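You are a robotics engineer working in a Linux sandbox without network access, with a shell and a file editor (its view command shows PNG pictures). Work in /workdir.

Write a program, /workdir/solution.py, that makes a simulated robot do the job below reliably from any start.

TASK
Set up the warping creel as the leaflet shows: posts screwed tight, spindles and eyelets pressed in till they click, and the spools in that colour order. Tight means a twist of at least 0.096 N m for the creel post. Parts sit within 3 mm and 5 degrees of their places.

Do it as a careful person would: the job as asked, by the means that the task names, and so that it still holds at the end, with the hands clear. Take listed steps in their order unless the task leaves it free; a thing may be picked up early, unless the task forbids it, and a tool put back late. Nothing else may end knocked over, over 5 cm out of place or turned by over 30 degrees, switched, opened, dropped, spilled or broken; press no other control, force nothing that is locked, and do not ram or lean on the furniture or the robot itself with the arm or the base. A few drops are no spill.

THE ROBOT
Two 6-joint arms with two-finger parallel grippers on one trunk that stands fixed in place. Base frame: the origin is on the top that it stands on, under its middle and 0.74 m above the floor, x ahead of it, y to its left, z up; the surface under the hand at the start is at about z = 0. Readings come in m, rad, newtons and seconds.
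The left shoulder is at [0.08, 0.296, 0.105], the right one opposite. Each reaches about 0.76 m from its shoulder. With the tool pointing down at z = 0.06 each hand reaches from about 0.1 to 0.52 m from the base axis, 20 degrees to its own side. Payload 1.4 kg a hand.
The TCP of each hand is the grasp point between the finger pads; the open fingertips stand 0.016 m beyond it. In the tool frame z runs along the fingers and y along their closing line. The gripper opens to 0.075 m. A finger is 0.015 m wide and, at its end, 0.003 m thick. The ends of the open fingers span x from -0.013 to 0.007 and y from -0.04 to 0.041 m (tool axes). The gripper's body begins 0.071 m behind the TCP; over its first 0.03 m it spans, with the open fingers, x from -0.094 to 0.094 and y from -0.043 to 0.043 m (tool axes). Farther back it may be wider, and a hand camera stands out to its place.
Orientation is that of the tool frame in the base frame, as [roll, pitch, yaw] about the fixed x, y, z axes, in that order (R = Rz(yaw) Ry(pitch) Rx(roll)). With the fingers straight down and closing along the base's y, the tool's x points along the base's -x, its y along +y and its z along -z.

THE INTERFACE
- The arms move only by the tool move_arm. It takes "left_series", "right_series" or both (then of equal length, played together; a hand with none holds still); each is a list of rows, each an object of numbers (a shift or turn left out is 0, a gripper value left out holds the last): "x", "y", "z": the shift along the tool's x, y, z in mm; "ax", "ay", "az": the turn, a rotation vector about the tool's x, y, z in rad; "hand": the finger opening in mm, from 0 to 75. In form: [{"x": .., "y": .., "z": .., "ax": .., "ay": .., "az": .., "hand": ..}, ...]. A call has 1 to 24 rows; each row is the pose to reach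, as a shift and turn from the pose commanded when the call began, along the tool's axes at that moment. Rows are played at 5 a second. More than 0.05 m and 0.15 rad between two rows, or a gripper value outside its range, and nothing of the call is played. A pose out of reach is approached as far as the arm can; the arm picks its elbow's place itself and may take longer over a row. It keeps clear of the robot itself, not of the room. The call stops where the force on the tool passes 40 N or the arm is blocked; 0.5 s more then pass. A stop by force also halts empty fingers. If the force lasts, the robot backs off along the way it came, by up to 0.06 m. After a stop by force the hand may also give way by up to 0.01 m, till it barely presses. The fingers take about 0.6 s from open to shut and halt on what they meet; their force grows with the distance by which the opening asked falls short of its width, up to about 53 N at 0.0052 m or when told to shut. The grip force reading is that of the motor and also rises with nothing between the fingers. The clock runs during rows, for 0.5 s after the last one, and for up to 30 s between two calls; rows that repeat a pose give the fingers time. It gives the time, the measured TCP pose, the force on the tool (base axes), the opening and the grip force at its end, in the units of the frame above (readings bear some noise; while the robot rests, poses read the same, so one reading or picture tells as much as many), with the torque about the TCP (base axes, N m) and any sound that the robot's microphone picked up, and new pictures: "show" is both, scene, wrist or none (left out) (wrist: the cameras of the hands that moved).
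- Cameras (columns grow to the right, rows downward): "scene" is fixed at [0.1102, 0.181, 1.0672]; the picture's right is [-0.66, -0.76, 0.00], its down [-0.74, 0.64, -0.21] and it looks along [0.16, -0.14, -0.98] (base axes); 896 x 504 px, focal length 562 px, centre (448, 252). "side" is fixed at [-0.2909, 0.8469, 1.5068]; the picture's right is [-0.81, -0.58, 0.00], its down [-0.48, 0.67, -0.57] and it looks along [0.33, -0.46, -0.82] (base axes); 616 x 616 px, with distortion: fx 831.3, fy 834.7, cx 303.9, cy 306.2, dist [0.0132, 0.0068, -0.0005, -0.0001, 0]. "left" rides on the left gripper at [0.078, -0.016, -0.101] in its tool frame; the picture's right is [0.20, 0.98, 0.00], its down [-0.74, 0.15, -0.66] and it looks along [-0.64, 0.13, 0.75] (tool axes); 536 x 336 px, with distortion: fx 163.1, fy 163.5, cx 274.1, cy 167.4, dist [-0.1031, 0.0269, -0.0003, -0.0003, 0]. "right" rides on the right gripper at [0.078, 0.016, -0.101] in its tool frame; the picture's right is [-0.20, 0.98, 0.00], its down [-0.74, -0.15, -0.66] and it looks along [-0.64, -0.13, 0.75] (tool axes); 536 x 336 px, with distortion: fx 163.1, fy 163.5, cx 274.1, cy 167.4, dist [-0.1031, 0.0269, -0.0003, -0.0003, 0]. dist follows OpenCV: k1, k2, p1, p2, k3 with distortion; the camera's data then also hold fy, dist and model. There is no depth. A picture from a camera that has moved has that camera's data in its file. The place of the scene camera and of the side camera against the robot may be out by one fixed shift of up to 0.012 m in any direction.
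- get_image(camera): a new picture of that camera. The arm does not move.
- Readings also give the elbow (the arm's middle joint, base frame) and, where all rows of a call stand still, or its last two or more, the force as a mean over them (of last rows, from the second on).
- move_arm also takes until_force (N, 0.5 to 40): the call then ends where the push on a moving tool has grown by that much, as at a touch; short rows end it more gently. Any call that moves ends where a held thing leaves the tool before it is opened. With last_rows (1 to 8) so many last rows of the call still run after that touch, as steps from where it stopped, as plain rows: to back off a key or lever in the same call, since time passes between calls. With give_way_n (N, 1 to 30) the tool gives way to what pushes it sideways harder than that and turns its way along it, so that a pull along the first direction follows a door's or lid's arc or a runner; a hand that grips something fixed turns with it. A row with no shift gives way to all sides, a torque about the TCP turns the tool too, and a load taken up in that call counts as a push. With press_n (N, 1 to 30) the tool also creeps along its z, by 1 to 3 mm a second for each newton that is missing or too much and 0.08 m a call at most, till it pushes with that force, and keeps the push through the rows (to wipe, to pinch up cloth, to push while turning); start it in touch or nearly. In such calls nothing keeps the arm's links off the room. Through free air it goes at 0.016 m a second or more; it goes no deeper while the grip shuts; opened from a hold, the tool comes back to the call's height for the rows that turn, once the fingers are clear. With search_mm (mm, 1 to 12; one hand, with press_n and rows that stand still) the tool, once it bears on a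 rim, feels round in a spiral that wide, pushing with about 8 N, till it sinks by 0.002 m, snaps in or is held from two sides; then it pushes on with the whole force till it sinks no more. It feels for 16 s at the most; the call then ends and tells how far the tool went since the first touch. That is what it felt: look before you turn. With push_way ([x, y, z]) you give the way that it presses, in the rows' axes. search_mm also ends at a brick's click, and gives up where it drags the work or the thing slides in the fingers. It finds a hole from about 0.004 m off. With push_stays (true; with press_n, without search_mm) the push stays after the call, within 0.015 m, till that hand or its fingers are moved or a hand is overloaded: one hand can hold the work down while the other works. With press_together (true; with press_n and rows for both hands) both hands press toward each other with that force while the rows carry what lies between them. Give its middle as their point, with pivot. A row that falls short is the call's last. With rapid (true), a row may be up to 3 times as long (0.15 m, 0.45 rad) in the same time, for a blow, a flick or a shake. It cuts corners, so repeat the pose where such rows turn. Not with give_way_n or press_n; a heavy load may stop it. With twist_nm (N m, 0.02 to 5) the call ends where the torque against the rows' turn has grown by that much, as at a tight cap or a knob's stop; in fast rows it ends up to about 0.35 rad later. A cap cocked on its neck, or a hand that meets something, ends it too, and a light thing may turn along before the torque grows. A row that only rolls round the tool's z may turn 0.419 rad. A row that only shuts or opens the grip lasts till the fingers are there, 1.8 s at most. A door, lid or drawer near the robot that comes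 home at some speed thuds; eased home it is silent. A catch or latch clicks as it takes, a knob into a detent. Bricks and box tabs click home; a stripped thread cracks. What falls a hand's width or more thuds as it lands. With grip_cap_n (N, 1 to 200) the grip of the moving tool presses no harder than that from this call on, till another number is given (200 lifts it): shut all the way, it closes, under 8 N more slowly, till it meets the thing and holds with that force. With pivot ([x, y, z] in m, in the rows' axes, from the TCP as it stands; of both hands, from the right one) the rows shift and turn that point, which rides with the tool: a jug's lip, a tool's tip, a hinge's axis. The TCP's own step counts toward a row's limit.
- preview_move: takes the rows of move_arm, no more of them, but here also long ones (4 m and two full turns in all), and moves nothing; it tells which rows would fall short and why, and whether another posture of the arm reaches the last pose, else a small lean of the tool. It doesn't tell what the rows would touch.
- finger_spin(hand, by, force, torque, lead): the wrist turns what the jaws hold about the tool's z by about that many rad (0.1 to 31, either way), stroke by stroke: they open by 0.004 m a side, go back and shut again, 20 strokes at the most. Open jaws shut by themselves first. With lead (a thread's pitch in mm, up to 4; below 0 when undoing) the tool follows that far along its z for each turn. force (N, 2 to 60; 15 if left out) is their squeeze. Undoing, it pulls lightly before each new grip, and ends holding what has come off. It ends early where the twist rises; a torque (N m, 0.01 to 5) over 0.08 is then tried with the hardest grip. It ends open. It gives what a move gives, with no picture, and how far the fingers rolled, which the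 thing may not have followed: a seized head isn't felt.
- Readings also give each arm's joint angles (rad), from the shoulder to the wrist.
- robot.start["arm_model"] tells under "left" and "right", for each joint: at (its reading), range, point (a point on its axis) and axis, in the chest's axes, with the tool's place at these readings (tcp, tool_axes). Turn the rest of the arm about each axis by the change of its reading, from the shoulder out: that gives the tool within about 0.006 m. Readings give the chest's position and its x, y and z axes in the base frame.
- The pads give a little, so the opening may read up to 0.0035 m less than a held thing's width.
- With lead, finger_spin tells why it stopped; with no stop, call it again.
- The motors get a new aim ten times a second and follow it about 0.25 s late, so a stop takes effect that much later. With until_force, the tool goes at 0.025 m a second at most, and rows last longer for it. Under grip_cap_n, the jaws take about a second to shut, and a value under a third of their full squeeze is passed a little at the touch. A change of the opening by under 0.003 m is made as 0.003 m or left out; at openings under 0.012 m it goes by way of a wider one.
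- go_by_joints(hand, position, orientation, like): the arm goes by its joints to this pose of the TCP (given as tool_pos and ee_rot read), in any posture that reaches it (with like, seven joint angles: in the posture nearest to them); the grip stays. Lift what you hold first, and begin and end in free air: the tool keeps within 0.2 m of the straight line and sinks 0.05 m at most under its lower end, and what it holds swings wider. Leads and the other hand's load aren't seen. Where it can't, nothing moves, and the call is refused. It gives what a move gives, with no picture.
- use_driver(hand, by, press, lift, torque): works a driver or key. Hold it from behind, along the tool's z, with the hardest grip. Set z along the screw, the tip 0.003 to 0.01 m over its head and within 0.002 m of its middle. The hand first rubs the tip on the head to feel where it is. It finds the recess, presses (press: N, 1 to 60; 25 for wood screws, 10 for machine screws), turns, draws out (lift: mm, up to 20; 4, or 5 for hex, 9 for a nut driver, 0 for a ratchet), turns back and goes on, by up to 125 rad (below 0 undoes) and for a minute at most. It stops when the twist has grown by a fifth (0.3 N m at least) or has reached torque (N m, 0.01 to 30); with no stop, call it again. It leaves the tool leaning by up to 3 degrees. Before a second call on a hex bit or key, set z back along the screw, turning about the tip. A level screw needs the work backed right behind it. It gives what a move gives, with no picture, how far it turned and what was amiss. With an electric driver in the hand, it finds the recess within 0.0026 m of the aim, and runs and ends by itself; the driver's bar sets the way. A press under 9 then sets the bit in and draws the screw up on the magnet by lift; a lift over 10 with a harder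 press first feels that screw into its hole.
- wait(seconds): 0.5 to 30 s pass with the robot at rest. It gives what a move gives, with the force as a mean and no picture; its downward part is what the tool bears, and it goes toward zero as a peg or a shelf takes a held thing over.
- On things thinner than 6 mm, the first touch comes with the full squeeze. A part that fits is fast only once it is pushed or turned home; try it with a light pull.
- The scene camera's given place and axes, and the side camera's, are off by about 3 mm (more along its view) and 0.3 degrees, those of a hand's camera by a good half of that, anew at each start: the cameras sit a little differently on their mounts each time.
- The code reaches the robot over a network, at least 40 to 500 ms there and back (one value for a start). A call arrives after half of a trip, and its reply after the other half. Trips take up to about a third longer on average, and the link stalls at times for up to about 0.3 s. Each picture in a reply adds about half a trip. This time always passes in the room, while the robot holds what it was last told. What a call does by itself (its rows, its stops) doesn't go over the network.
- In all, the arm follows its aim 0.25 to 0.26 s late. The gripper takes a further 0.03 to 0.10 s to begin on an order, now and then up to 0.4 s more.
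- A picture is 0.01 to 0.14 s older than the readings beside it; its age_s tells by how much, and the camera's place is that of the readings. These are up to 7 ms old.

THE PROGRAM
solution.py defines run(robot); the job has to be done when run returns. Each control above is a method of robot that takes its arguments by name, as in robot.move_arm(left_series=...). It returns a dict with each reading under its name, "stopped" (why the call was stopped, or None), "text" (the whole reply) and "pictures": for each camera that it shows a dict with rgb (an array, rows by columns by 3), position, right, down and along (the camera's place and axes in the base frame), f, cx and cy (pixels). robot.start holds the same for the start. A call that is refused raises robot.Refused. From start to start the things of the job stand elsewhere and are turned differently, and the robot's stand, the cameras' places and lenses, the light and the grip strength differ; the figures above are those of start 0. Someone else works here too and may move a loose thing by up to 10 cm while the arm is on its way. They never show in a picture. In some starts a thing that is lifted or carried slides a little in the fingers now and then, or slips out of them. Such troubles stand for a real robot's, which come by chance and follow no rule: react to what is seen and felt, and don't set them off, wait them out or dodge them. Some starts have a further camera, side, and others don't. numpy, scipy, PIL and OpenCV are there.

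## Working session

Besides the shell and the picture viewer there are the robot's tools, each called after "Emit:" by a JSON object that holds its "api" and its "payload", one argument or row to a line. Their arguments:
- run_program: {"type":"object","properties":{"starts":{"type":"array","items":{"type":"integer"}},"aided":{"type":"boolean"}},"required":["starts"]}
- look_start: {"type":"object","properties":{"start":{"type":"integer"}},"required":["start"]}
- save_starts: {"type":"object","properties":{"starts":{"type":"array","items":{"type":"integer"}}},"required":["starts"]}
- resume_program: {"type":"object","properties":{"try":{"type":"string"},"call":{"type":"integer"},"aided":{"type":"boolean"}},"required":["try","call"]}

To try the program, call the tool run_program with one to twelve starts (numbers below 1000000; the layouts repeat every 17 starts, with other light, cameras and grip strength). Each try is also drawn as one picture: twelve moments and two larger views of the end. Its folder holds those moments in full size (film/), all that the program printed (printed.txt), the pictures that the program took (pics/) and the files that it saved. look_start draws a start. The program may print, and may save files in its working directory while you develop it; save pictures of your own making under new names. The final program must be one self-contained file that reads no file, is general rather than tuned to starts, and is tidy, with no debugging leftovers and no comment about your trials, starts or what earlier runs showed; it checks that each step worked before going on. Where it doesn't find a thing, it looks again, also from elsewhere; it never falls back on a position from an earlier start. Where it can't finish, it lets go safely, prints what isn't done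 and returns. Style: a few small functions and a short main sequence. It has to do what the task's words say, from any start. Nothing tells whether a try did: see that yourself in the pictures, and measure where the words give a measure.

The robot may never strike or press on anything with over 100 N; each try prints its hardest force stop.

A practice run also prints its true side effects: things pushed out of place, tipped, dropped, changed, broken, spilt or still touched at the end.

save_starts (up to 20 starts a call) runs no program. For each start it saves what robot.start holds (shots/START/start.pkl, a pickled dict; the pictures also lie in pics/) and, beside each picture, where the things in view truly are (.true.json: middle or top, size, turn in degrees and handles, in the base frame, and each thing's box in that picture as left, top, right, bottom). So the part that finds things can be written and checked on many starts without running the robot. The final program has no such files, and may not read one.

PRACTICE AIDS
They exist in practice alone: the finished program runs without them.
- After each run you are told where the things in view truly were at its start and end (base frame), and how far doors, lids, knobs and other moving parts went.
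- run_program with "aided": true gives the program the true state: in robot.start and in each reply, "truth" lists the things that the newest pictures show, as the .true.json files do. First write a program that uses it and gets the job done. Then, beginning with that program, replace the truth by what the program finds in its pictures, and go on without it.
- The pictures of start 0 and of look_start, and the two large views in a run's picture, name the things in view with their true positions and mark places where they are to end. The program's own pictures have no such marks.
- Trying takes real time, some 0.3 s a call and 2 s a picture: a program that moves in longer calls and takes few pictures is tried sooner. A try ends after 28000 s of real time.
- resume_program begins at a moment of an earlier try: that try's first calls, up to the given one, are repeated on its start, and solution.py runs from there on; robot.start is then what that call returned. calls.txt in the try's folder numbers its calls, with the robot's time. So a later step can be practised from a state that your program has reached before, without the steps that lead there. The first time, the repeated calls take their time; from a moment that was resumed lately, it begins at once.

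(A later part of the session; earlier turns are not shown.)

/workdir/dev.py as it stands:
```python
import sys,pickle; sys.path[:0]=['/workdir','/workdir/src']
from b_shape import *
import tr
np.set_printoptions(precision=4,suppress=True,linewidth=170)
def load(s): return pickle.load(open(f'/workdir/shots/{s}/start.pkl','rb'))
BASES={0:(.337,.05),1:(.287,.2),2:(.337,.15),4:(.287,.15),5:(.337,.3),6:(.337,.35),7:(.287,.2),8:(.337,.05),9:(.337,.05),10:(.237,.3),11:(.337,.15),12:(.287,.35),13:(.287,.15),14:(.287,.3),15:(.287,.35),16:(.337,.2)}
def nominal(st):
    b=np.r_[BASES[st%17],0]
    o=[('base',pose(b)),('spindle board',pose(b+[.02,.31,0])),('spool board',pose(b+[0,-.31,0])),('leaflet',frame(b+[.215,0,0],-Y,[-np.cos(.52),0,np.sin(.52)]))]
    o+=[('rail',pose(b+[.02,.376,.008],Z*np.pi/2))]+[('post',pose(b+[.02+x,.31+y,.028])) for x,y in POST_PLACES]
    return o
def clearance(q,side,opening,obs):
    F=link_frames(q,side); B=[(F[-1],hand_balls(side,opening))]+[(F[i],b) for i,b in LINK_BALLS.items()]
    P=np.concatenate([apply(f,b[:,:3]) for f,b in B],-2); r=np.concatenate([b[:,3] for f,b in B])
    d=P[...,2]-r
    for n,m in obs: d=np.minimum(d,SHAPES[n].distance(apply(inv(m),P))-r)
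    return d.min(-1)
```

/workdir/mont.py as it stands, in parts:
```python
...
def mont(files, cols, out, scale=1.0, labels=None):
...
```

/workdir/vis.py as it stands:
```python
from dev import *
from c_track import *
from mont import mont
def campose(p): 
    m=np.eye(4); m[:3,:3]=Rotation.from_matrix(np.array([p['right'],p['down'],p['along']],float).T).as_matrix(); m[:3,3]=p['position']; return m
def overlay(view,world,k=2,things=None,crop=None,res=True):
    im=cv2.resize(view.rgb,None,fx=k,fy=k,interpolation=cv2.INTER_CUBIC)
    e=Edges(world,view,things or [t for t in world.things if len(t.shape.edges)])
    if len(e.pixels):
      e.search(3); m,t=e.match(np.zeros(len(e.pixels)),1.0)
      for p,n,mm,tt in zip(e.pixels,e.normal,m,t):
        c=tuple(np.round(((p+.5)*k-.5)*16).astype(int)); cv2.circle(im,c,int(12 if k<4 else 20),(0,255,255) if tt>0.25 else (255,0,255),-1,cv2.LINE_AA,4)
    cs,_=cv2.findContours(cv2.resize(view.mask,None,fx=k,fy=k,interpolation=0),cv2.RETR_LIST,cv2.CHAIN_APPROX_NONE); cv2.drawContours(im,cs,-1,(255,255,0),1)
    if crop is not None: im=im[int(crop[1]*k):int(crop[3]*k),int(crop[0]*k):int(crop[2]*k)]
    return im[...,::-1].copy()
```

Emit:
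{"api": "run_program", "payload": {
  "starts": [17,18,19,21],
  "aided": true
}}

```text
start 17: the program ran to its end; ended at 91 s after 38 calls; force stops 0; side effects: none; picture: runs/015_start17/film.png
truly, at the start (base frame, m): warp spool middle [0.43, -0.31, 0.044], turned 59.0 degrees; warp spool middle [0.343, -0.199, 0.044], turned 158.0 degrees; warp spool middle [0.435, -0.202, 0.044], turned -52.0 degrees; warp spool middle [0.293, -0.294, 0.044], turned -45.0 degrees; guide rail middle [0.357, 0.426, 0.018], turned 0.0 degrees; creel spindle middle [0.152, 0.308, 0.011], turned 86.0 degrees; creel spindle middle [0.508, 0.374, 0.019], turned -67.0 degrees; creel spindle middle [0.198, 0.225, 0.011], turned -96.0 degrees; creel spindle middle [0.148, 0.362, 0.011], turned 86.0 degrees; creel post middle [0.402, 0.29, 0.104], turned -90.0 degrees; creel post middle [0.402, 0.36, 0.104], turned -90.0 degrees; guide eyelet middle [0.217, -0.13, 0.01], turned 179.0 degrees; guide eyelet middle [0.306, -0.354, 0.018], turned 89.0 degrees; guide eyelet middle [0.229, -0.366, 0.022], turned 147.0 degrees; guide eyelet middle [0.153, -0.209, 0.009], turned 77.0 degrees; spool board middle [0.337, -0.26, 0.013], turned -90.0 degrees
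truly, at the end (base frame, m): warp spool middle [0.43, -0.31, 0.044], turned 59.0 degrees; warp spool middle [0.343, -0.199, 0.044], turned 158.0 degrees; warp spool middle [0.435, -0.202, 0.044], turned -52.0 degrees; warp spool middle [0.293, -0.294, 0.044], turned -45.0 degrees; guide rail middle [0.357, 0.426, 0.018], turned 0.0 degrees; creel spindle middle [0.152, 0.308, 0.011], turned 86.0 degrees; creel spindle middle [0.508, 0.374, 0.019], turned -67.0 degrees; creel spindle middle [0.198, 0.225, 0.011], turned -96.0 degrees; creel spindle middle [0.148, 0.362, 0.011], turned 86.0 degrees; creel post middle [0.402, 0.29, 0.104], turned -90.0 degrees; creel post middle [0.402, 0.36, 0.104], turned -90.0 degrees; guide eyelet middle [0.217, -0.13, 0.01], turned 179.0 degrees; guide eyelet middle [0.306, -0.354, 0.018], turned 89.0 degrees; guide eyelet middle [0.229, -0.366, 0.022], turned 147.0 degrees; guide eyelet middle [0.153, -0.209, 0.009], turned 77.0 degrees; spindle board middle [0.357, 0.36, 0.014], turned -90.0 degrees
layout 0

start 18: the program ran to its end; ended at 96 s after 39 calls; force stops 0; side effects: none; picture: runs/015_start18/film.png
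truly, at the start (base frame, m): warp spool middle [0.343, -0.179, 0.044], turned 102.0 degrees; warp spool middle [0.293, -0.036, 0.044], turned 129.0 degrees; warp spool middle [0.418, 0.044, 0.036], turned -88.0 degrees; warp spool middle [0.267, -0.155, 0.044], turned -90.0 degrees; guide rail middle [0.307, 0.576, 0.018], turned 0.0 degrees; creel spindle middle [0.401, 0.505, 0.019], turned -44.0 degrees; creel spindle middle [0.095, 0.441, 0.011], turned 98.0 degrees; creel spindle middle [0.308, 0.641, 0.016], turned 54.0 degrees; creel spindle middle [0.43, 0.35, 0.011], turned -58.0 degrees; creel post middle [0.352, 0.44, 0.104], turned -90.0 degrees; creel post middle [0.352, 0.51, 0.104], turned -90.0 degrees; guide eyelet middle [0.215, -0.042, 0.018], turned 70.0 degrees; guide eyelet middle [0.182, -0.087, 0.025], turned -90.0 degrees; guide eyelet middle [0.218, -0.082, 0.018], turned -156.0 degrees; guide eyelet middle [0.177, -0.011, 0.02], turned -34.0 degrees; towel middle [0.411, -0.362, 0.02], its own corners [[0.465, -0.448, 0.001], [0.46, -0.35, 0.001], [0.372, -0.295, 0.001], [0.344, -0.366, 0.001]], 17% lying open
truly, at the end (base frame, m): warp spool middle [0.343, -0.179, 0.044], turned 102.0 degrees; warp spool middle [0.293, -0.036, 0.044], turned 129.0 degrees; warp spool middle [0.418, 0.044, 0.036], turned -88.0 degrees; warp spool middle [0.267, -0.155, 0.044], turned -90.0 degrees; guide rail middle [0.307, 0.576, 0.018], turned 0.0 degrees; creel spindle middle [0.401, 0.505, 0.019], turned -44.0 degrees; creel spindle middle [0.095, 0.441, 0.011], turned 98.0 degrees; creel spindle middle [0.308, 0.641, 0.016], turned 54.0 degrees; creel spindle middle [0.43, 0.35, 0.011], turned -58.0 degrees; creel post middle [0.352, 0.44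, 0.104], turned -90.0 degrees; creel post middle [0.352, 0.51, 0.104], turned -90.0 degrees; guide eyelet middle [0.215, -0.042, 0.018], turned 70.0 degrees; guide eyelet middle [0.182, -0.087, 0.025], turned -90.0 degrees; guide eyelet middle [0.218, -0.082, 0.018], turned -156.0 degrees; guide eyelet middle [0.177, -0.011, 0.02], turned -34.0 degrees; spindle board middle [0.307, 0.51, 0.014], turned -90.0 degrees
layout 1

start 19: the program ran to its end; ended at 97 s after 40 calls; force stops 0; side effects: none; picture: runs/015_start19/film.png
truly, at the start (base frame, m): warp spool middle [0.429, -0.241, 0.044], turned 36.0 degrees; warp spool middle [0.456, -0.009, 0.036], turned 11.0 degrees; warp spool middle [0.412, -0.115, 0.044], turned -90.0 degrees; warp spool middle [0.342, -0.16, 0.044], turned -71.0 degrees; guide rail middle [0.357, 0.526, 0.018], turned 0.0 degrees; creel spindle middle [0.286, 0.63, 0.011], turned -119.0 degrees; creel spindle middle [0.199, 0.349, 0.018], turned -142.0 degrees; creel spindle middle [0.377, 0.592, 0.016], turned 22.0 degrees; creel spindle middle [0.435, 0.595, 0.011], turned 71.0 degrees; creel post middle [0.402, 0.39, 0.104], turned -90.0 degrees; creel post middle [0.402, 0.46, 0.104], turned -90.0 degrees; guide eyelet middle [0.209, -0.035, 0.01], turned -1.0 degrees; guide eyelet middle [0.293, -0.1, 0.018], turned -21.0 degrees; guide eyelet middle [0.232, -0.183, 0.025], turned -90.0 degrees; guide eyelet middle [0.265, -0.249, 0.018], turned 73.0 degrees; spindle board middle [0.357, 0.46, 0.014], turned -90.0 degrees
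truly, at the end (base frame, m): warp spool middle [0.429, -0.241, 0.044], turned 36.0 degrees; warp spool middle [0.456, -0.009, 0.036], turned 11.0 degrees; warp spool middle [0.412, -0.115, 0.044], turned -90.0 degrees; warp spool middle [0.291, -0.18, 0.044], turned -70.0 degrees; guide rail middle [0.357, 0.526, 0.018], turned 0.0 degrees; creel spindle middle [0.286, 0.63, 0.011], turned -119.0 degrees; creel spindle middle [0.199, 0.349, 0.018], turned -142.0 degrees; creel spindle middle [0.377, 0.592, 0.016], turned 22.0 degrees; creel spindle middle [0.435, 0.595, 0.011], turned 71.0 degrees; creel post middle [0.402, 0.39, 0.104], turned -90.0 degrees; creel post middle [0.402, 0.46, 0.104], turned -90.0 degrees; guide eyelet middle [0.209, -0.035, 0.01], turned -1.0 degrees; guide eyelet middle [0.293, -0.102, 0.018], turned -107.0 degrees; guide eyelet middle [0.232, -0.183, 0.025], turned -90.0 degrees; guide eyelet middle [0.268, -0.249, 0.018], turned -12.0 degrees; spindle board middle [0.357, 0.46, 0.014], turned -90.0 degrees
layout 2

start 21: the program ran to its end; ended at 96 s after 39 calls; force stops 0; side effects: none; picture: runs/015_start21/film.png
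truly, at the start (base frame, m): warp spool middle [0.365, -0.194, 0.044], turned -86.0 degrees; warp spool middle [0.277, -0.078, 0.044], turned -19.0 degrees; warp spool middle [0.378, -0.106, 0.044], turned 17.0 degrees; warp spool middle [0.269, -0.237, 0.044], turned 79.0 degrees; guide rail middle [0.307, 0.526, 0.018], turned 0.0 degrees; creel spindle middle [0.267, 0.581, 0.017], turned 72.0 degrees; creel spindle middle [0.429, 0.456, 0.02], turned -45.0 degrees; creel spindle middle [0.156, 0.407, 0.02], turned 34.0 degrees; creel spindle middle [0.262, 0.46, 0.067], turned -90.0 degrees; creel post middle [0.352, 0.39, 0.104], turned -90.0 degrees; creel post middle [0.352, 0.46, 0.104], turned -90.0 degrees; guide eyelet middle [0.347, -0.224, 0.017], turned 105.0 degrees; guide eyelet middle [0.322, -0.217, 0.017], turned -5.0 degrees; guide eyelet middle [0.247, -0.175, 0.018], turned -114.0 degrees; guide eyelet middle [0.294, -0.151, 0.018], turned 174.0 degrees; towel middle [0.411, -0.412, 0.02], its own corners [[0.465, -0.498, 0.001], [0.46, -0.4, 0.001], [0.372, -0.345, 0.001], [0.344, -0.416, 0.001]], 17% lying open
truly, at the end (base frame, m): warp spool middle [0.365, -0.194, 0.044], turned -86.0 degrees; warp spool middle [0.277, -0.078, 0.044], turned -19.0 degrees; warp spool middle [0.378, -0.106, 0.044], turned 17.0 degrees; warp spool middle [0.269, -0.237, 0.044], turned 79.0 degrees; guide rail middle [0.307, 0.526, 0.018], turned 0.0 degrees; creel spindle middle [0.267, 0.581, 0.017], turned 72.0 degrees; creel spindle middle [0.429, 0.456, 0.02], turned -45.0 degrees; creel spindle middle [0.156, 0.407, 0.02], turned 34.0 degrees; creel spindle middle [0.262, 0.46, 0.067], turned -90.0 degrees; creel post middle [0.352, 0.39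, 0.104], turned -90.0 degrees; creel post middle [0.352, 0.46, 0.104], turned -90.0 degrees; guide eyelet middle [0.347, -0.224, 0.017], turned 105.0 degrees; guide eyelet middle [0.322, -0.217, 0.017], turned -5.0 degrees; guide eyelet middle [0.247, -0.175, 0.018], turned -114.0 degrees; guide eyelet middle [0.294, -0.151, 0.018], turned 174.0 degrees; spindle board middle [0.307, 0.46, 0.014], turned -90.0 degrees
layout 4
```

```bash
cd /workdir; ls runs | tail -5; ls -la --time-style=full-iso runs/*/survey.pkl
```

```text
014_start13
015_start17
015_start18
015_start19
015_start21
-rw-r--r-- 1 agent agent 12046436 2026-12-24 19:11:55.578023364 +0000 runs/015_start17/survey.pkl
-rw-r--r-- 1 agent agent 12048908 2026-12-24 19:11:54.885214662 +0000 runs/015_start18/survey.pkl
-rw-r--r-- 1 agent agent 12050612 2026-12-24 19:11:57.451632486 +0000 runs/015_start19/survey.pkl
-rw-r--r-- 1 agent agent 12049310 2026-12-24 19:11:54.783575107 +0000 runs/015_start21/survey.pkl
```

Emit:
{"api": "run_program", "payload": {
  "starts": [22,23,24,25,26,27,28,29,30,31,32,33],
  "aided": true
}}

```text
start 22: the program ran to its end; ended at 100 s after 39 calls; force stops 0; side effects: none; picture: runs/016_start22/film.png
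truly, at the start (base frame, m): warp spool middle [0.389, -0.055, 0.044], turned 18.0 degrees; warp spool middle [0.454, 0.14, 0.036], turned -70.0 degrees; warp spool middle [0.442, 0.043, 0.044], turned 124.0 degrees; warp spool middle [0.299, -0.077, 0.044], turned 76.0 degrees; guide rail middle [0.357, 0.676, 0.018], turned 0.0 degrees; creel spindle middle [0.185, 0.636, 0.017], turned 113.0 degrees; creel spindle middle [0.458, 0.589, 0.019], turned -37.0 degrees; creel spindle middle [0.28, 0.732, 0.017], turned 123.0 degrees; creel spindle middle [0.234, 0.483, 0.011], turned -59.0 degrees; creel post middle [0.402, 0.54, 0.104], turned -90.0 degrees; creel post middle [0.402, 0.61, 0.104], turned -90.0 degrees; guide eyelet middle [0.229, 0.11, 0.01], turned -166.0 degrees; guide eyelet middle [0.272, 0.117, 0.01], turned 159.0 degrees; guide eyelet middle [0.289, 0.037, 0.018], turned 79.0 degrees; guide eyelet middle [0.328, -0.012, 0.018], turned 76.0 degrees; creel base middle [0.337, 0.3, 0.017], turned -90.0 degrees
truly, at the end (base frame, m): warp spool middle [0.389, -0.055, 0.044], turned 18.0 degrees; warp spool middle [0.454, 0.14, 0.036], turned -70.0 degrees; warp spool middle [0.442, 0.043, 0.044], turned 124.0 degrees; warp spool middle [0.299, -0.077, 0.044], turned 76.0 degrees; guide rail middle [0.357, 0.676, 0.018], turned 0.0 degrees; creel spindle middle [0.185, 0.636, 0.017], turned 113.0 degrees; creel spindle middle [0.458, 0.589, 0.019], turned -37.0 degrees; creel spindle middle [0.28, 0.732, 0.017], turned 123.0 degrees; creel spindle middle [0.234, 0.483, 0.011], turned -59.0 degrees; creel post middle [0.402, 0.54, 0.104], turned -90.0 degrees; creel post middle [0.402, 0.61, 0.104], turned -90.0 degrees; guide eyelet middle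 [0.229, 0.11, 0.01], turned -166.0 degrees; guide eyelet middle [0.272, 0.117, 0.01], turned 159.0 degrees; guide eyelet middle [0.289, 0.037, 0.018], turned 79.0 degrees; guide eyelet middle [0.328, -0.012, 0.018], turned 76.0 degrees; creel base middle [0.337, 0.3, 0.017], turned -90.0 degrees
layout 5

start 23: the program ran to its end; ended at 93 s after 39 calls; force stops 0; side effects: none; picture: runs/016_start23/film.png
truly, at the start (base frame, m): warp spool middle [0.401, 0.001, 0.044], turned -87.0 degrees; warp spool middle [0.464, 0.229, 0.036], turned 173.0 degrees; warp spool middle [0.313, 0.113, 0.044], turned -124.0 degrees; warp spool middle [0.324, 0.015, 0.044], turned -70.0 degrees; guide rail middle [0.357, 0.726, 0.018], turned 0.0 degrees; creel spindle middle [0.209, 0.531, 0.011], turned -105.0 degrees; creel spindle middle [0.466, 0.611, 0.019], turned 132.0 degrees; creel spindle middle [0.436, 0.54, 0.017], turned -59.0 degrees; creel spindle middle [0.179, 0.662, 0.016], turned 150.0 degrees; creel post middle [0.402, 0.59, 0.104], turned -90.0 degrees; creel post middle [0.402, 0.66, 0.104], turned -90.0 degrees; guide eyelet middle [0.208, 0.147, 0.022], turned 148.0 degrees; guide eyelet middle [0.326, -0.043, 0.018], turned -42.0 degrees; guide eyelet middle [0.221, -0.031, 0.025], turned -57.0 degrees; guide eyelet middle [0.254, 0.035, 0.018], turned 154.0 degrees; creel base middle [0.337, 0.35, 0.017], turned -90.0 degrees
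truly, at the end (base frame, m): warp spool middle [0.401, 0.001, 0.044], turned -87.0 degrees; warp spool middle [0.464, 0.229, 0.036], turned 173.0 degrees; warp spool middle [0.313, 0.113, 0.044], turned -124.0 degrees; warp spool middle [0.324, 0.015, 0.044], turned -70.0 degrees; guide rail middle [0.357, 0.726, 0.018], turned 0.0 degrees; creel spindle middle [0.209, 0.531, 0.011], turned -105.0 degrees; creel spindle middle [0.466, 0.611, 0.019], turned 132.0 degrees; creel spindle middle [0.436, 0.54, 0.017], turned -59.0 degrees; creel spindle middle [0.179, 0.662, 0.016], turned 150.0 degrees; creel post middle [0.402, 0.59, 0.104], turned -90.0 degrees; creel post middle [0.402, 0.66, 0.104], turned -90.0 degrees; guide eyelet middle [0.208, 0.147, 0.022], turned 148.0 degrees; guide eyelet middle [0.326, -0.043, 0.018], turned -42.0 degrees; guide eyelet middle [0.221, -0.031, 0.025], turned -57.0 degrees; guide eyelet middle [0.254, 0.035, 0.018], turned 154.0 degrees; creel base middle [0.337, 0.35, 0.017], turned -90.0 degrees
layout 6

start 24: the program ran to its end; ended at 99 s after 39 calls; force stops 0; side effects: none; picture: runs/016_start24/film.png
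truly, at the start (base frame, m): warp spool middle [0.373, -0.139, 0.044], turned 20.0 degrees; warp spool middle [0.317, -0.061, 0.044], turned -101.0 degrees; warp spool middle [0.395, -0.032, 0.044], turned -116.0 degrees; warp spool middle [0.267, -0.155, 0.044], turned -90.0 degrees; guide rail middle [0.307, 0.576, 0.018], turned 0.0 degrees; creel spindle middle [0.4, 0.53, 0.019], turned 144.0 degrees; creel spindle middle [0.271, 0.375, 0.011], turned -88.0 degrees; creel spindle middle [0.394, 0.445, 0.021], turned 128.0 degrees; creel spindle middle [0.328, 0.636, 0.016], turned 77.0 degrees; creel post middle [0.352, 0.44, 0.104], turned -90.0 degrees; creel post middle [0.352, 0.51, 0.104], turned -90.0 degrees; guide eyelet middle [0.22, -0.141, 0.018], turned -42.0 degrees; guide eyelet middle [0.245, -0.05, 0.018], turned 8.0 degrees; guide eyelet middle [0.238, -0.208, 0.018], turned 105.0 degrees; guide eyelet middle [0.343, -0.2, 0.017], turned 74.0 degrees; towel middle [0.411, -0.362, 0.02], its own corners [[0.465, -0.448, 0.001], [0.46, -0.35, 0.001], [0.372, -0.295, 0.001], [0.344, -0.366, 0.001]], 17% lying open
truly, at the end (base frame, m): warp spool middle [0.373, -0.139, 0.044], turned 20.0 degrees; warp spool middle [0.317, -0.061, 0.044], turned -101.0 degrees; warp spool middle [0.395, -0.032, 0.044], turned -116.0 degrees; warp spool middle [0.267, -0.155, 0.044], turned -90.0 degrees; guide rail middle [0.307, 0.576, 0.018], turned 0.0 degrees; creel spindle middle [0.4, 0.53, 0.019], turned 144.0 degrees; creel spindle middle [0.271, 0.375, 0.011], turned -88.0 degrees; creel spindle middle [0.394, 0.445, 0.021], turned 128.0 degrees; creel spindle middle [0.328, 0.636, 0.016], turned 77.0 degrees; creel post middle [0.352, 0.44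, 0.104], turned -90.0 degrees; creel post middle [0.352, 0.51, 0.104], turned -90.0 degrees; guide eyelet middle [0.22, -0.141, 0.018], turned -42.0 degrees; guide eyelet middle [0.245, -0.05, 0.018], turned 8.0 degrees; guide eyelet middle [0.238, -0.208, 0.018], turned 105.0 degrees; guide eyelet middle [0.343, -0.2, 0.017], turned 74.0 degrees; spindle board middle [0.307, 0.51, 0.014], turned -90.0 degrees
layout 7

start 25: the program ran to its end; ended at 90 s after 38 calls; force stops 0; side effects: none; picture: runs/016_start25/film.png
truly, at the start (base frame, m): warp spool middle [0.42, -0.308, 0.044], turned -177.0 degrees; warp spool middle [0.317, -0.215, 0.044], turned -90.0 degrees; warp spool middle [0.412, -0.215, 0.044], turned -90.0 degrees; warp spool middle [0.346, -0.291, 0.044], turned 156.0 degrees; guide rail middle [0.357, 0.426, 0.018], turned 0.0 degrees; creel spindle middle [0.178, 0.269, 0.017], turned -139.0 degrees; creel spindle middle [0.426, 0.489, 0.016], turned 63.0 degrees; creel spindle middle [0.329, 0.23, 0.011], turned -81.0 degrees; creel spindle middle [0.312, 0.36, 0.067], turned -90.0 degrees; creel post middle [0.402, 0.29, 0.104], turned -90.0 degrees; creel post middle [0.402, 0.36, 0.104], turned -90.0 degrees; guide eyelet middle [0.31, -0.362, 0.018], turned 147.0 degrees; guide eyelet middle [0.269, -0.223, 0.018], turned -95.0 degrees; guide eyelet middle [0.289, -0.283, 0.017], turned -13.0 degrees; guide eyelet middle [0.3, -0.168, 0.017], turned -10.0 degrees; spool board middle [0.337, -0.26, 0.013], turned -90.0 degrees
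truly, at the end (base frame, m): warp spool middle [0.42, -0.308, 0.044], turned -177.0 degrees; warp spool middle [0.317, -0.215, 0.044], turned -90.0 degrees; warp spool middle [0.412, -0.215, 0.044], turned -90.0 degrees; warp spool middle [0.366, -0.269, 0.044], turned 156.0 degrees; guide rail middle [0.357, 0.426, 0.018], turned 0.0 degrees; creel spindle middle [0.178, 0.269, 0.017], turned -139.0 degrees; creel spindle middle [0.426, 0.489, 0.016], turned 63.0 degrees; creel spindle middle [0.329, 0.23, 0.011], turned -81.0 degrees; creel spindle middle [0.312, 0.36, 0.067], turned -90.0 degrees; creel post middle [0.402, 0.29, 0.104], turned -90.0 degrees; creel post middle [0.402, 0.36, 0.104], turned -90.0 degrees; guide eyelet middle [0.31, -0.362, 0.018], turned 147.0 degrees; guide eyelet middle [0.269, -0.223, 0.018], turned -95.0 degrees; guide eyelet middle [0.289, -0.283, 0.017], turned -13.0 degrees; guide eyelet middle [0.3, -0.168, 0.017], turned -10.0 degrees; spindle board middle [0.357, 0.36, 0.014], turned -90.0 degrees
layout 8

start 26: the program crashed; ended at 58 s after 22 calls; force stops 0; side effects: none; picture: runs/016_start26/film.png
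truly, at the start (base frame, m): warp spool middle [0.44, -0.236, 0.044], turned 49.0 degrees; warp spool middle [0.334, -0.202, 0.044], turned -90.0 degrees; warp spool middle [0.454, -0.074, 0.036], turned 141.0 degrees; warp spool middle [0.317, -0.338, 0.044], turned 44.0 degrees; guide rail middle [0.357, 0.426, 0.018], turned 0.0 degrees; creel spindle middle [0.396, 0.234, 0.016], turned -105.0 degrees; creel spindle middle [0.226, 0.222, 0.018], turned -62.0 degrees; creel spindle middle [0.322, 0.534, 0.011], turned -123.0 degrees; creel spindle middle [0.309, 0.229, 0.011], turned -98.0 degrees; creel post middle [0.402, 0.29, 0.104], turned -90.0 degrees; creel post middle [0.402, 0.36, 0.104], turned -90.0 degrees; guide eyelet middle [0.385, -0.302, 0.018], turned -31.0 degrees; guide eyelet middle [0.267, -0.18, 0.018], turned 86.0 degrees; guide eyelet middle [0.275, -0.278, 0.018], turned 122.0 degrees; guide eyelet middle [0.226, -0.325, 0.025], turned -91.0 degrees; spindle board middle [0.357, 0.36, 0.014], turned -90.0 degrees
truly, at the end (base frame, m): warp spool middle [0.44, -0.236, 0.044], turned 49.0 degrees; warp spool middle [0.334, -0.202, 0.044], turned -90.0 degrees; warp spool middle [0.454, -0.074, 0.036], turned 141.0 degrees; warp spool middle [0.317, -0.338, 0.044], turned 44.0 degrees; guide rail middle [0.357, 0.426, 0.018], turned 0.0 degrees; creel spindle middle [0.396, 0.234, 0.016], turned -105.0 degrees; creel spindle middle [0.226, 0.222, 0.018], turned -62.0 degrees; creel spindle middle [0.322, 0.534, 0.011], turned -123.0 degrees; creel spindle middle [0.309, 0.229, 0.011], turned -98.0 degrees; creel post middle [0.402, 0.29, 0.104], turned -90.0 degrees; creel post middle [0.402, 0.36, 0.104], turned -90.0 degrees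; guide eyelet middle [0.385, -0.302, 0.018], turned -31.0 degrees; guide eyelet middle [0.267, -0.18, 0.018], turned 86.0 degrees; guide eyelet middle [0.275, -0.278, 0.018], turned 122.0 degrees; guide eyelet middle [0.226, -0.325, 0.025], turned -91.0 degrees; creel base middle [0.337, 0.05, 0.017], turned -90.0 degrees
layout 9
Traceback (most recent call last):
  File "solution.py", line 30, in run
    un.local=pose(); park(a)
                     ~~~~^^^
  File "solution.py", line 21, in <lambda>
    park=lambda a:travel(a,np.array([1 if a.side=='left' else -1,-.6,0,1.4,0,0]))
                  ~~~~~~^^^^^^^^^^^^^^^^^^^^^^^^^^^^^^^^^^^^^^^^^^^^^^^^^^^^^^^^^
  File "/workdir/src/e_plan.py", line 116, in travel
    return arm.play(rows, opening, rest=0)
           ~~~~~~~~^^^^^^^^^^^^^^^^^^^^^^^
  File "/workdir/src/d_arm.py", line 118, in play
    return all(self.call(aims[i:i + 24], opening, **options) for i in range(0, len(aims), 24))
  File "/workdir/src/d_arm.py", line 118, in <genexpr>
    return all(self.call(aims[i:i + 24], opening, **options) for i in range(0, len(aims), 24))
               ~~~~~~~~~^^^^^^^^^^^^^^^^^^^^^^^^^^^^^^^^^^^^
  File "/workdir/src/d_arm.py", line 105, in call
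    reply = self.robot.move_arm(**{self.side + '_series': rows}, **options)
  File "/workdir/aid.py", line 28, in g
    s.n+=1; r=f(**kw); e=[l for l in extra(r) if l.strip()] if k!='get_image' else []
              ~^^^^^^
Refused: row 1 steps farther than a row can; nothing moved

start 27: the program ran to its end; ended at 100 s after 39 calls; force stops 0; side effects: none; picture: runs/016_start27/film.png
truly, at the start (base frame, m): warp spool middle [0.287, -0.081, 0.044], turned 3.0 degrees; warp spool middle [0.217, 0.035, 0.044], turned -90.0 degrees; warp spool middle [0.31, 0.064, 0.044], turned 31.0 degrees; warp spool middle [0.206, -0.054, 0.044], turned -168.0 degrees; guide rail middle [0.257, 0.676, 0.018], turned 0.0 degrees; creel spindle middle [0.202, 0.827, 0.011], turned -151.0 degrees; creel spindle middle [0.216, 0.725, 0.016], turned 32.0 degrees; creel spindle middle [0.119, 0.475, 0.015], turned -33.0 degrees; creel spindle middle [0.365, 0.49, 0.017], turned -49.0 degrees; creel post middle [0.302, 0.54, 0.104], turned -90.0 degrees; creel post middle [0.302, 0.61, 0.104], turned -90.0 degrees; guide eyelet middle [0.177, 0.089, 0.019], turned -120.0 degrees; guide eyelet middle [0.168, 0.041, 0.017], turned -31.0 degrees; guide eyelet middle [0.312, 0.003, 0.018], turned -26.0 degrees; guide eyelet middle [0.144, -0.109, 0.02], turned 85.0 degrees; towel middle [0.361, -0.262, 0.02], its own corners [[0.415, -0.348, 0.001], [0.41, -0.25, 0.001], [0.322, -0.195, 0.001], [0.294, -0.266, 0.001]], 17% lying open
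truly, at the end (base frame, m): warp spool middle [0.287, -0.081, 0.044], turned 3.0 degrees; warp spool middle [0.217, 0.035, 0.044], turned -90.0 degrees; warp spool middle [0.31, 0.064, 0.044], turned 31.0 degrees; warp spool middle [0.206, -0.054, 0.044], turned -168.0 degrees; guide rail middle [0.257, 0.676, 0.018], turned 0.0 degrees; creel spindle middle [0.202, 0.827, 0.011], turned -151.0 degrees; creel spindle middle [0.216, 0.725, 0.016], turned 32.0 degrees; creel spindle middle [0.119, 0.475, 0.015], turned -33.0 degrees; creel spindle middle [0.365, 0.49, 0.017], turned -49.0 degrees; creel post middle [0.302, 0.54, 0.104], turned -90.0 degrees; creel post middle [0.302, 0.61, 0.104], turned -90.0 degrees; guide eyelet middle [0.177, 0.089, 0.019], turned -120.0 degrees; guide eyelet middle [0.168, 0.041, 0.017], turned -31.0 degrees; guide eyelet middle [0.312, 0.003, 0.018], turned -26.0 degrees; guide eyelet middle [0.144, -0.109, 0.02], turned 85.0 degrees; creel base middle [0.237, 0.3, 0.017], turned -90.0 degrees
layout 10

start 28: the program ran to its end; ended at 98 s after 40 calls; force stops 0; side effects: none; picture: runs/016_start28/film.png
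truly, at the start (base frame, m): warp spool middle [0.392, -0.24, 0.044], turned -73.0 degrees; warp spool middle [0.354, -0.119, 0.044], turned -149.0 degrees; warp spool middle [0.469, 0.013, 0.036], turned 168.0 degrees; warp spool middle [0.442, -0.146, 0.044], turned 20.0 degrees; guide rail middle [0.357, 0.526, 0.018], turned 0.0 degrees; creel spindle middle [0.221, 0.345, 0.017], turned -36.0 degrees; creel spindle middle [0.199, 0.425, 0.021], turned -79.0 degrees; creel spindle middle [0.461, 0.332, 0.016], turned -4.0 degrees; creel spindle middle [0.382, 0.586, 0.016], turned 78.0 degrees; creel post middle [0.402, 0.39, 0.104], turned -90.0 degrees; creel post middle [0.402, 0.46, 0.104], turned -90.0 degrees; guide eyelet middle [0.28, -0.123, 0.017], turned 144.0 degrees; guide eyelet middle [0.295, -0.028, 0.009], turned 92.0 degrees; guide eyelet middle [0.271, -0.187, 0.018], turned 92.0 degrees; guide eyelet middle [0.239, -0.034, 0.01], turned 178.0 degrees; towel middle [0.461, -0.412, 0.02], its own corners [[0.515, -0.498, 0.001], [0.51, -0.4, 0.001], [0.422, -0.345, 0.001], [0.394, -0.416, 0.001]], 17% lying open
truly, at the end (base frame, m): warp spool middle [0.392, -0.24, 0.044], turned -73.0 degrees; warp spool middle [0.354, -0.119, 0.044], turned -149.0 degrees; warp spool middle [0.469, 0.013, 0.036], turned 168.0 degrees; warp spool middle [0.442, -0.146, 0.044], turned 20.0 degrees; guide rail middle [0.357, 0.526, 0.018], turned 0.0 degrees; creel spindle middle [0.221, 0.345, 0.017], turned -36.0 degrees; creel spindle middle [0.199, 0.425, 0.021], turned -79.0 degrees; creel spindle middle [0.461, 0.332, 0.016], turned -4.0 degrees; creel spindle middle [0.382, 0.586, 0.016], turned 78.0 degrees; creel post middle [0.402, 0.39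, 0.104], turned -90.0 degrees; creel post middle [0.402, 0.46, 0.104], turned -90.0 degrees; guide eyelet middle [0.28, -0.123, 0.017], turned 144.0 degrees; guide eyelet middle [0.295, -0.028, 0.009], turned 92.0 degrees; guide eyelet middle [0.271, -0.187, 0.018], turned 92.0 degrees; guide eyelet middle [0.239, -0.034, 0.01], turned 178.0 degrees; spindle board middle [0.357, 0.46, 0.014], turned -90.0 degrees
layout 11

start 29: the program ran to its end; ended at 88 s after 39 calls; force stops 0; side effects: none; picture: runs/016_start29/film.png
truly, at the start (base frame, m): warp spool middle [0.36, 0.043, 0.044], turned -149.0 degrees; warp spool middle [0.413, 0.192, 0.036], turned 159.0 degrees; warp spool middle [0.355, 0.119, 0.044], turned 72.0 degrees; warp spool middle [0.28, -0.028, 0.044], turned -2.0 degrees; guide rail middle [0.307, 0.726, 0.018], turned 0.0 degrees; creel spindle middle [0.196, 0.822, 0.011], turned -66.0 degrees; creel spindle middle [0.362, 0.781, 0.015], turned 171.0 degrees; creel spindle middle [0.285, 0.786, 0.017], turned 81.0 degrees; creel spindle middle [0.12, 0.639, 0.016], turned 136.0 degrees; creel post middle [0.352, 0.59, 0.104], turned -90.0 degrees; creel post middle [0.352, 0.66, 0.104], turned -90.0 degrees; guide eyelet middle [0.407, -0.032, 0.017], turned 56.0 degrees; guide eyelet middle [0.17, 0.145, 0.022], turned -126.0 degrees; guide eyelet middle [0.182, 0.017, 0.025], turned -90.0 degrees; guide eyelet middle [0.265, 0.031, 0.018], turned 139.0 degrees; towel middle [0.411, -0.212, 0.02], its own corners [[0.465, -0.298, 0.001], [0.46, -0.2, 0.001], [0.372, -0.145, 0.001], [0.344, -0.216, 0.001]], 17% lying open
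truly, at the end (base frame, m): warp spool middle [0.36, 0.043, 0.044], turned -149.0 degrees; warp spool middle [0.413, 0.192, 0.036], turned 159.0 degrees; warp spool middle [0.355, 0.119, 0.044], turned 72.0 degrees; warp spool middle [0.28, -0.028, 0.044], turned -2.0 degrees; guide rail middle [0.307, 0.726, 0.018], turned 0.0 degrees; creel spindle middle [0.196, 0.822, 0.011], turned -66.0 degrees; creel spindle middle [0.362, 0.781, 0.015], turned 171.0 degrees; creel spindle middle [0.285, 0.786, 0.017], turned 81.0 degrees; creel spindle middle [0.12, 0.639, 0.016], turned 136.0 degrees; creel post middle [0.352, 0.59, 0.104], turned -90.0 degrees; creel post middle [0.352, 0.66, 0.104], turned -90.0 degrees; guide eyelet middle [0.407, -0.032, 0.017], turned 56.0 degrees; guide eyelet middle [0.17, 0.145, 0.022], turned -126.0 degrees; guide eyelet middle [0.182, 0.017, 0.025], turned -90.0 degrees; guide eyelet middle [0.265, 0.031, 0.018], turned 139.0 degrees; creel base middle [0.287, 0.35, 0.017], turned -90.0 degrees
layout 12

start 30: the simulator could not run this start; take another

start 31: the program crashed; ended at 59 s after 22 calls; force stops 0; side effects: none; picture: runs/016_start31/film.png
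truly, at the start (base frame, m): warp spool middle [0.329, -0.039, 0.044], turned 86.0 degrees; warp spool middle [0.266, 0.031, 0.044], turned -94.0 degrees; warp spool middle [0.36, 0.055, 0.044], turned 128.0 degrees; warp spool middle [0.26, -0.059, 0.044], turned -94.0 degrees; guide rail middle [0.307, 0.676, 0.018], turned 0.0 degrees; creel spindle middle [0.232, 0.764, 0.011], turned -95.0 degrees; creel spindle middle [0.303, 0.752, 0.016], turned 31.0 degrees; creel spindle middle [0.124, 0.591, 0.011], turned -176.0 degrees; creel spindle middle [0.436, 0.544, 0.02], turned -61.0 degrees; creel post middle [0.352, 0.54, 0.104], turned -90.0 degrees; creel post middle [0.352, 0.61, 0.104], turned -90.0 degrees; guide eyelet middle [0.317, -0.098, 0.018], turned 19.0 degrees; guide eyelet middle [0.214, 0.144, 0.01], turned -128.0 degrees; guide eyelet middle [0.204, -0.083, 0.018], turned -87.0 degrees; guide eyelet middle [0.209, 0.005, 0.018], turned -91.0 degrees; towel middle [0.411, -0.262, 0.02], its own corners [[0.465, -0.348, 0.001], [0.46, -0.25, 0.001], [0.372, -0.195, 0.001], [0.344, -0.266, 0.001]], 17% lying open
truly, at the end (base frame, m): warp spool middle [0.329, -0.039, 0.044], turned 86.0 degrees; warp spool middle [0.266, 0.031, 0.044], turned -94.0 degrees; warp spool middle [0.36, 0.055, 0.044], turned 128.0 degrees; warp spool middle [0.26, -0.059, 0.044], turned -94.0 degrees; guide rail middle [0.307, 0.676, 0.018], turned 0.0 degrees; creel spindle middle [0.232, 0.764, 0.011], turned -95.0 degrees; creel spindle middle [0.303, 0.752, 0.016], turned 31.0 degrees; creel spindle middle [0.124, 0.591, 0.011], turned -176.0 degrees; creel spindle middle [0.436, 0.544, 0.02], turned -61.0 degrees; creel post middle [0.352, 0.54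, 0.104], turned -90.0 degrees; creel post middle [0.352, 0.61, 0.104], turned -90.0 degrees; guide eyelet middle [0.317, -0.098, 0.018], turned 19.0 degrees; guide eyelet middle [0.214, 0.144, 0.01], turned -128.0 degrees; guide eyelet middle [0.204, -0.083, 0.018], turned -87.0 degrees; guide eyelet middle [0.209, 0.005, 0.018], turned -91.0 degrees; spool board middle [0.283, -0.015, 0.013], turned -94.0 degrees
layout 14
Traceback (most recent call last):
  File "solution.py", line 30, in run
    un.local=pose(); park(a)
                     ~~~~^^^
  File "solution.py", line 21, in <lambda>
    park=lambda a:travel(a,np.array([1 if a.side=='left' else -1,-.6,0,1.4,0,0]))
                  ~~~~~~^^^^^^^^^^^^^^^^^^^^^^^^^^^^^^^^^^^^^^^^^^^^^^^^^^^^^^^^^
  File "/workdir/src/e_plan.py", line 116, in travel
    return arm.play(rows, opening, rest=0)
           ~~~~~~~~^^^^^^^^^^^^^^^^^^^^^^^
  File "/workdir/src/d_arm.py", line 118, in play
    return all(self.call(aims[i:i + 24], opening, **options) for i in range(0, len(aims), 24))
  File "/workdir/src/d_arm.py", line 118, in <genexpr>
    return all(self.call(aims[i:i + 24], opening, **options) for i in range(0, len(aims), 24))
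               ~~~~~~~~~^^^^^^^^^^^^^^^^^^^^^^^^^^^^^^^^^^^^
  File "/workdir/src/d_arm.py", line 105, in call
    reply = self.robot.move_arm(**{self.side + '_series': rows}, **options)
  File "/workdir/aid.py", line 28, in g
    s.n+=1; r=f(**kw); e=[l for l in extra(r) if l.strip()] if k!='get_image' else []
              ~^^^^^^
Refused: row 1 steps farther than a row can; nothing moved

start 32: the program ran to its end; ended at 90 s after 39 calls; force stops 0; side effects: none; picture: runs/016_start32/film.png
truly, at the start (base frame, m): warp spool middle [0.361, 0.02, 0.044], turned 56.0 degrees; warp spool middle [0.279, 0.095, 0.044], turned -85.0 degrees; warp spool middle [0.401, 0.119, 0.044], turned -41.0 degrees; warp spool middle [0.287, 0.005, 0.044], turned -85.0 degrees; guide rail middle [0.307, 0.726, 0.018], turned 0.0 degrees; creel spindle middle [0.417, 0.635, 0.019], turned -60.0 degrees; creel spindle middle [0.228, 0.784, 0.016], turned 75.0 degrees; creel spindle middle [0.096, 0.584, 0.011], turned -18.0 degrees; creel spindle middle [0.387, 0.782, 0.018], turned 153.0 degrees; creel post middle [0.352, 0.59, 0.104], turned -90.0 degrees; creel post middle [0.352, 0.66, 0.104], turned -90.0 degrees; guide eyelet middle [0.217, 0.141, 0.018], turned -79.0 degrees; guide eyelet middle [0.196, 0.066, 0.025], turned -85.0 degrees; guide eyelet middle [0.23, 0.085, 0.017], turned 48.0 degrees; guide eyelet middle [0.24, -0.026, 0.017], turned 5.0 degrees; towel middle [0.411, -0.212, 0.02], its own corners [[0.465, -0.298, 0.001], [0.46, -0.2, 0.001], [0.372, -0.145, 0.001], [0.344, -0.216, 0.001]], 17% lying open
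truly, at the end (base frame, m): warp spool middle [0.361, 0.02, 0.044], turned 56.0 degrees; warp spool middle [0.279, 0.095, 0.044], turned -85.0 degrees; warp spool middle [0.401, 0.119, 0.044], turned -41.0 degrees; warp spool middle [0.287, 0.005, 0.044], turned -85.0 degrees; guide rail middle [0.307, 0.726, 0.018], turned 0.0 degrees; creel spindle middle [0.417, 0.635, 0.019], turned -60.0 degrees; creel spindle middle [0.228, 0.784, 0.016], turned 75.0 degrees; creel spindle middle [0.096, 0.584, 0.011], turned -18.0 degrees; creel spindle middle [0.387, 0.782, 0.018], turned 153.0 degrees; creel post middle [0.352, 0.59, 0.104], turned -90.0 degrees; creel post middle [0.352, 0.66, 0.104], turned -90.0 degrees; guide eyelet middle [0.217, 0.141, 0.018], turned -79.0 degrees; guide eyelet middle [0.196, 0.066, 0.025], turned -85.0 degrees; guide eyelet middle [0.23, 0.085, 0.017], turned 48.0 degrees; guide eyelet middle [0.24, -0.026, 0.017], turned 5.0 degrees; creel base middle [0.287, 0.35, 0.017], turned -90.0 degrees
layout 15

start 33: the program ran to its end; ended at 96 s after 40 calls; force stops 0; side effects: none; picture: runs/016_start33/film.png
truly, at the start (base frame, m): warp spool middle [0.412, -0.155, 0.044], turned -90.0 degrees; warp spool middle [0.329, -0.038, 0.044], turned -96.0 degrees; warp spool middle [0.431, -0.057, 0.044], turned 71.0 degrees; warp spool middle [0.317, -0.155, 0.044], turned -90.0 degrees; guide rail middle [0.359, 0.566, 0.018], turned -174.0 degrees; creel spindle middle [0.371, 0.374, 0.011], turned -94.0 degrees; creel spindle middle [0.348, 0.635, 0.011], turned 61.0 degrees; creel spindle middle [0.494, 0.481, 0.017], turned -93.0 degrees; creel spindle middle [0.197, 0.389, 0.017], turned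 -37.0 degrees; creel post middle [0.402, 0.44, 0.104], turned -90.0 degrees; creel post middle [0.402, 0.51, 0.104], turned -90.0 degrees; guide eyelet middle [0.27, -0.15, 0.017], turned 69.0 degrees; guide eyelet middle [0.3, -0.086, 0.018], turned 76.0 degrees; guide eyelet middle [0.329, -0.195, 0.017], turned 99.0 degrees; guide eyelet middle [0.231, 0.016, 0.01], turned -3.0 degrees; towel middle [0.461, -0.362, 0.02], its own corners [[0.515, -0.448, 0.001], [0.51, -0.35, 0.001], [0.422, -0.295, 0.001], [0.394, -0.366, 0.001]], 17% lying open
truly, at the end (base frame, m): warp spool middle [0.412, -0.155, 0.044], turned -90.0 degrees; warp spool middle [0.329, -0.038, 0.044], turned -96.0 degrees; warp spool middle [0.431, -0.057, 0.044], turned 71.0 degrees; warp spool middle [0.317, -0.155, 0.044], turned -90.0 degrees; guide rail middle [0.359, 0.566, 0.018], turned -174.0 degrees; creel spindle middle [0.371, 0.374, 0.011], turned -94.0 degrees; creel spindle middle [0.348, 0.635, 0.011], turned 61.0 degrees; creel spindle middle [0.494, 0.481, 0.017], turned -93.0 degrees; creel spindle middle [0.197, 0.389, 0.017], turned -37.0 degrees; creel post middle [0.402, 0.44, 0.104], turned -90.0 degrees; creel post middle [0.402, 0.51, 0.104], turned -90.0 degrees; guide eyelet middle [0.27, -0.15, 0.017], turned 69.0 degrees; guide eyelet middle [0.3, -0.086, 0.018], turned 76.0 degrees; guide eyelet middle [0.329, -0.195, 0.017], turned 99.0 degrees; guide eyelet middle [0.231, 0.016, 0.01], turned -3.0 degrees; spindle board middle [0.357, 0.51, 0.014], turned -90.0 degrees
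layout 16
```

```bash
cd /workdir; mkdir -p data; for d in runs/015_* runs/016_*; do n=${d##*start}; cp $d/survey.pkl data/$((n%17)).pkl; done; ls data; df -h . | tail -1
```

```text
0.pkl
1.pkl
10.pkl
11.pkl
12.pkl
14.pkl
15.pkl
16.pkl
2.pkl
4.pkl
5.pkl
6.pkl
7.pkl
8.pkl
9.pkl
/dev/vda        252G  2.6G   79G   4% /
```

```bash
cd /workdir && cat > ds.py <<'E'
import sys; sys.path[:0]=['/workdir']
from aid import *
def data(n): return pickle.load(open(f'/workdir/data/{n}.pkl','rb'))
if __name__=='__main__':
    D=data(int(sys.argv[1])); P=[(e[0]+e[1],e[2]['rgb'][...,::-1].copy()) for e in D['ev'] if e[0] in('high','close')]
    P=P[:4]+P[5:]
    mont([p for _,p in P][:12],3,'v/m.png',1.15,[l for l,_ in P])
E
python3 ds.py 11
```

```text
(no output)
```

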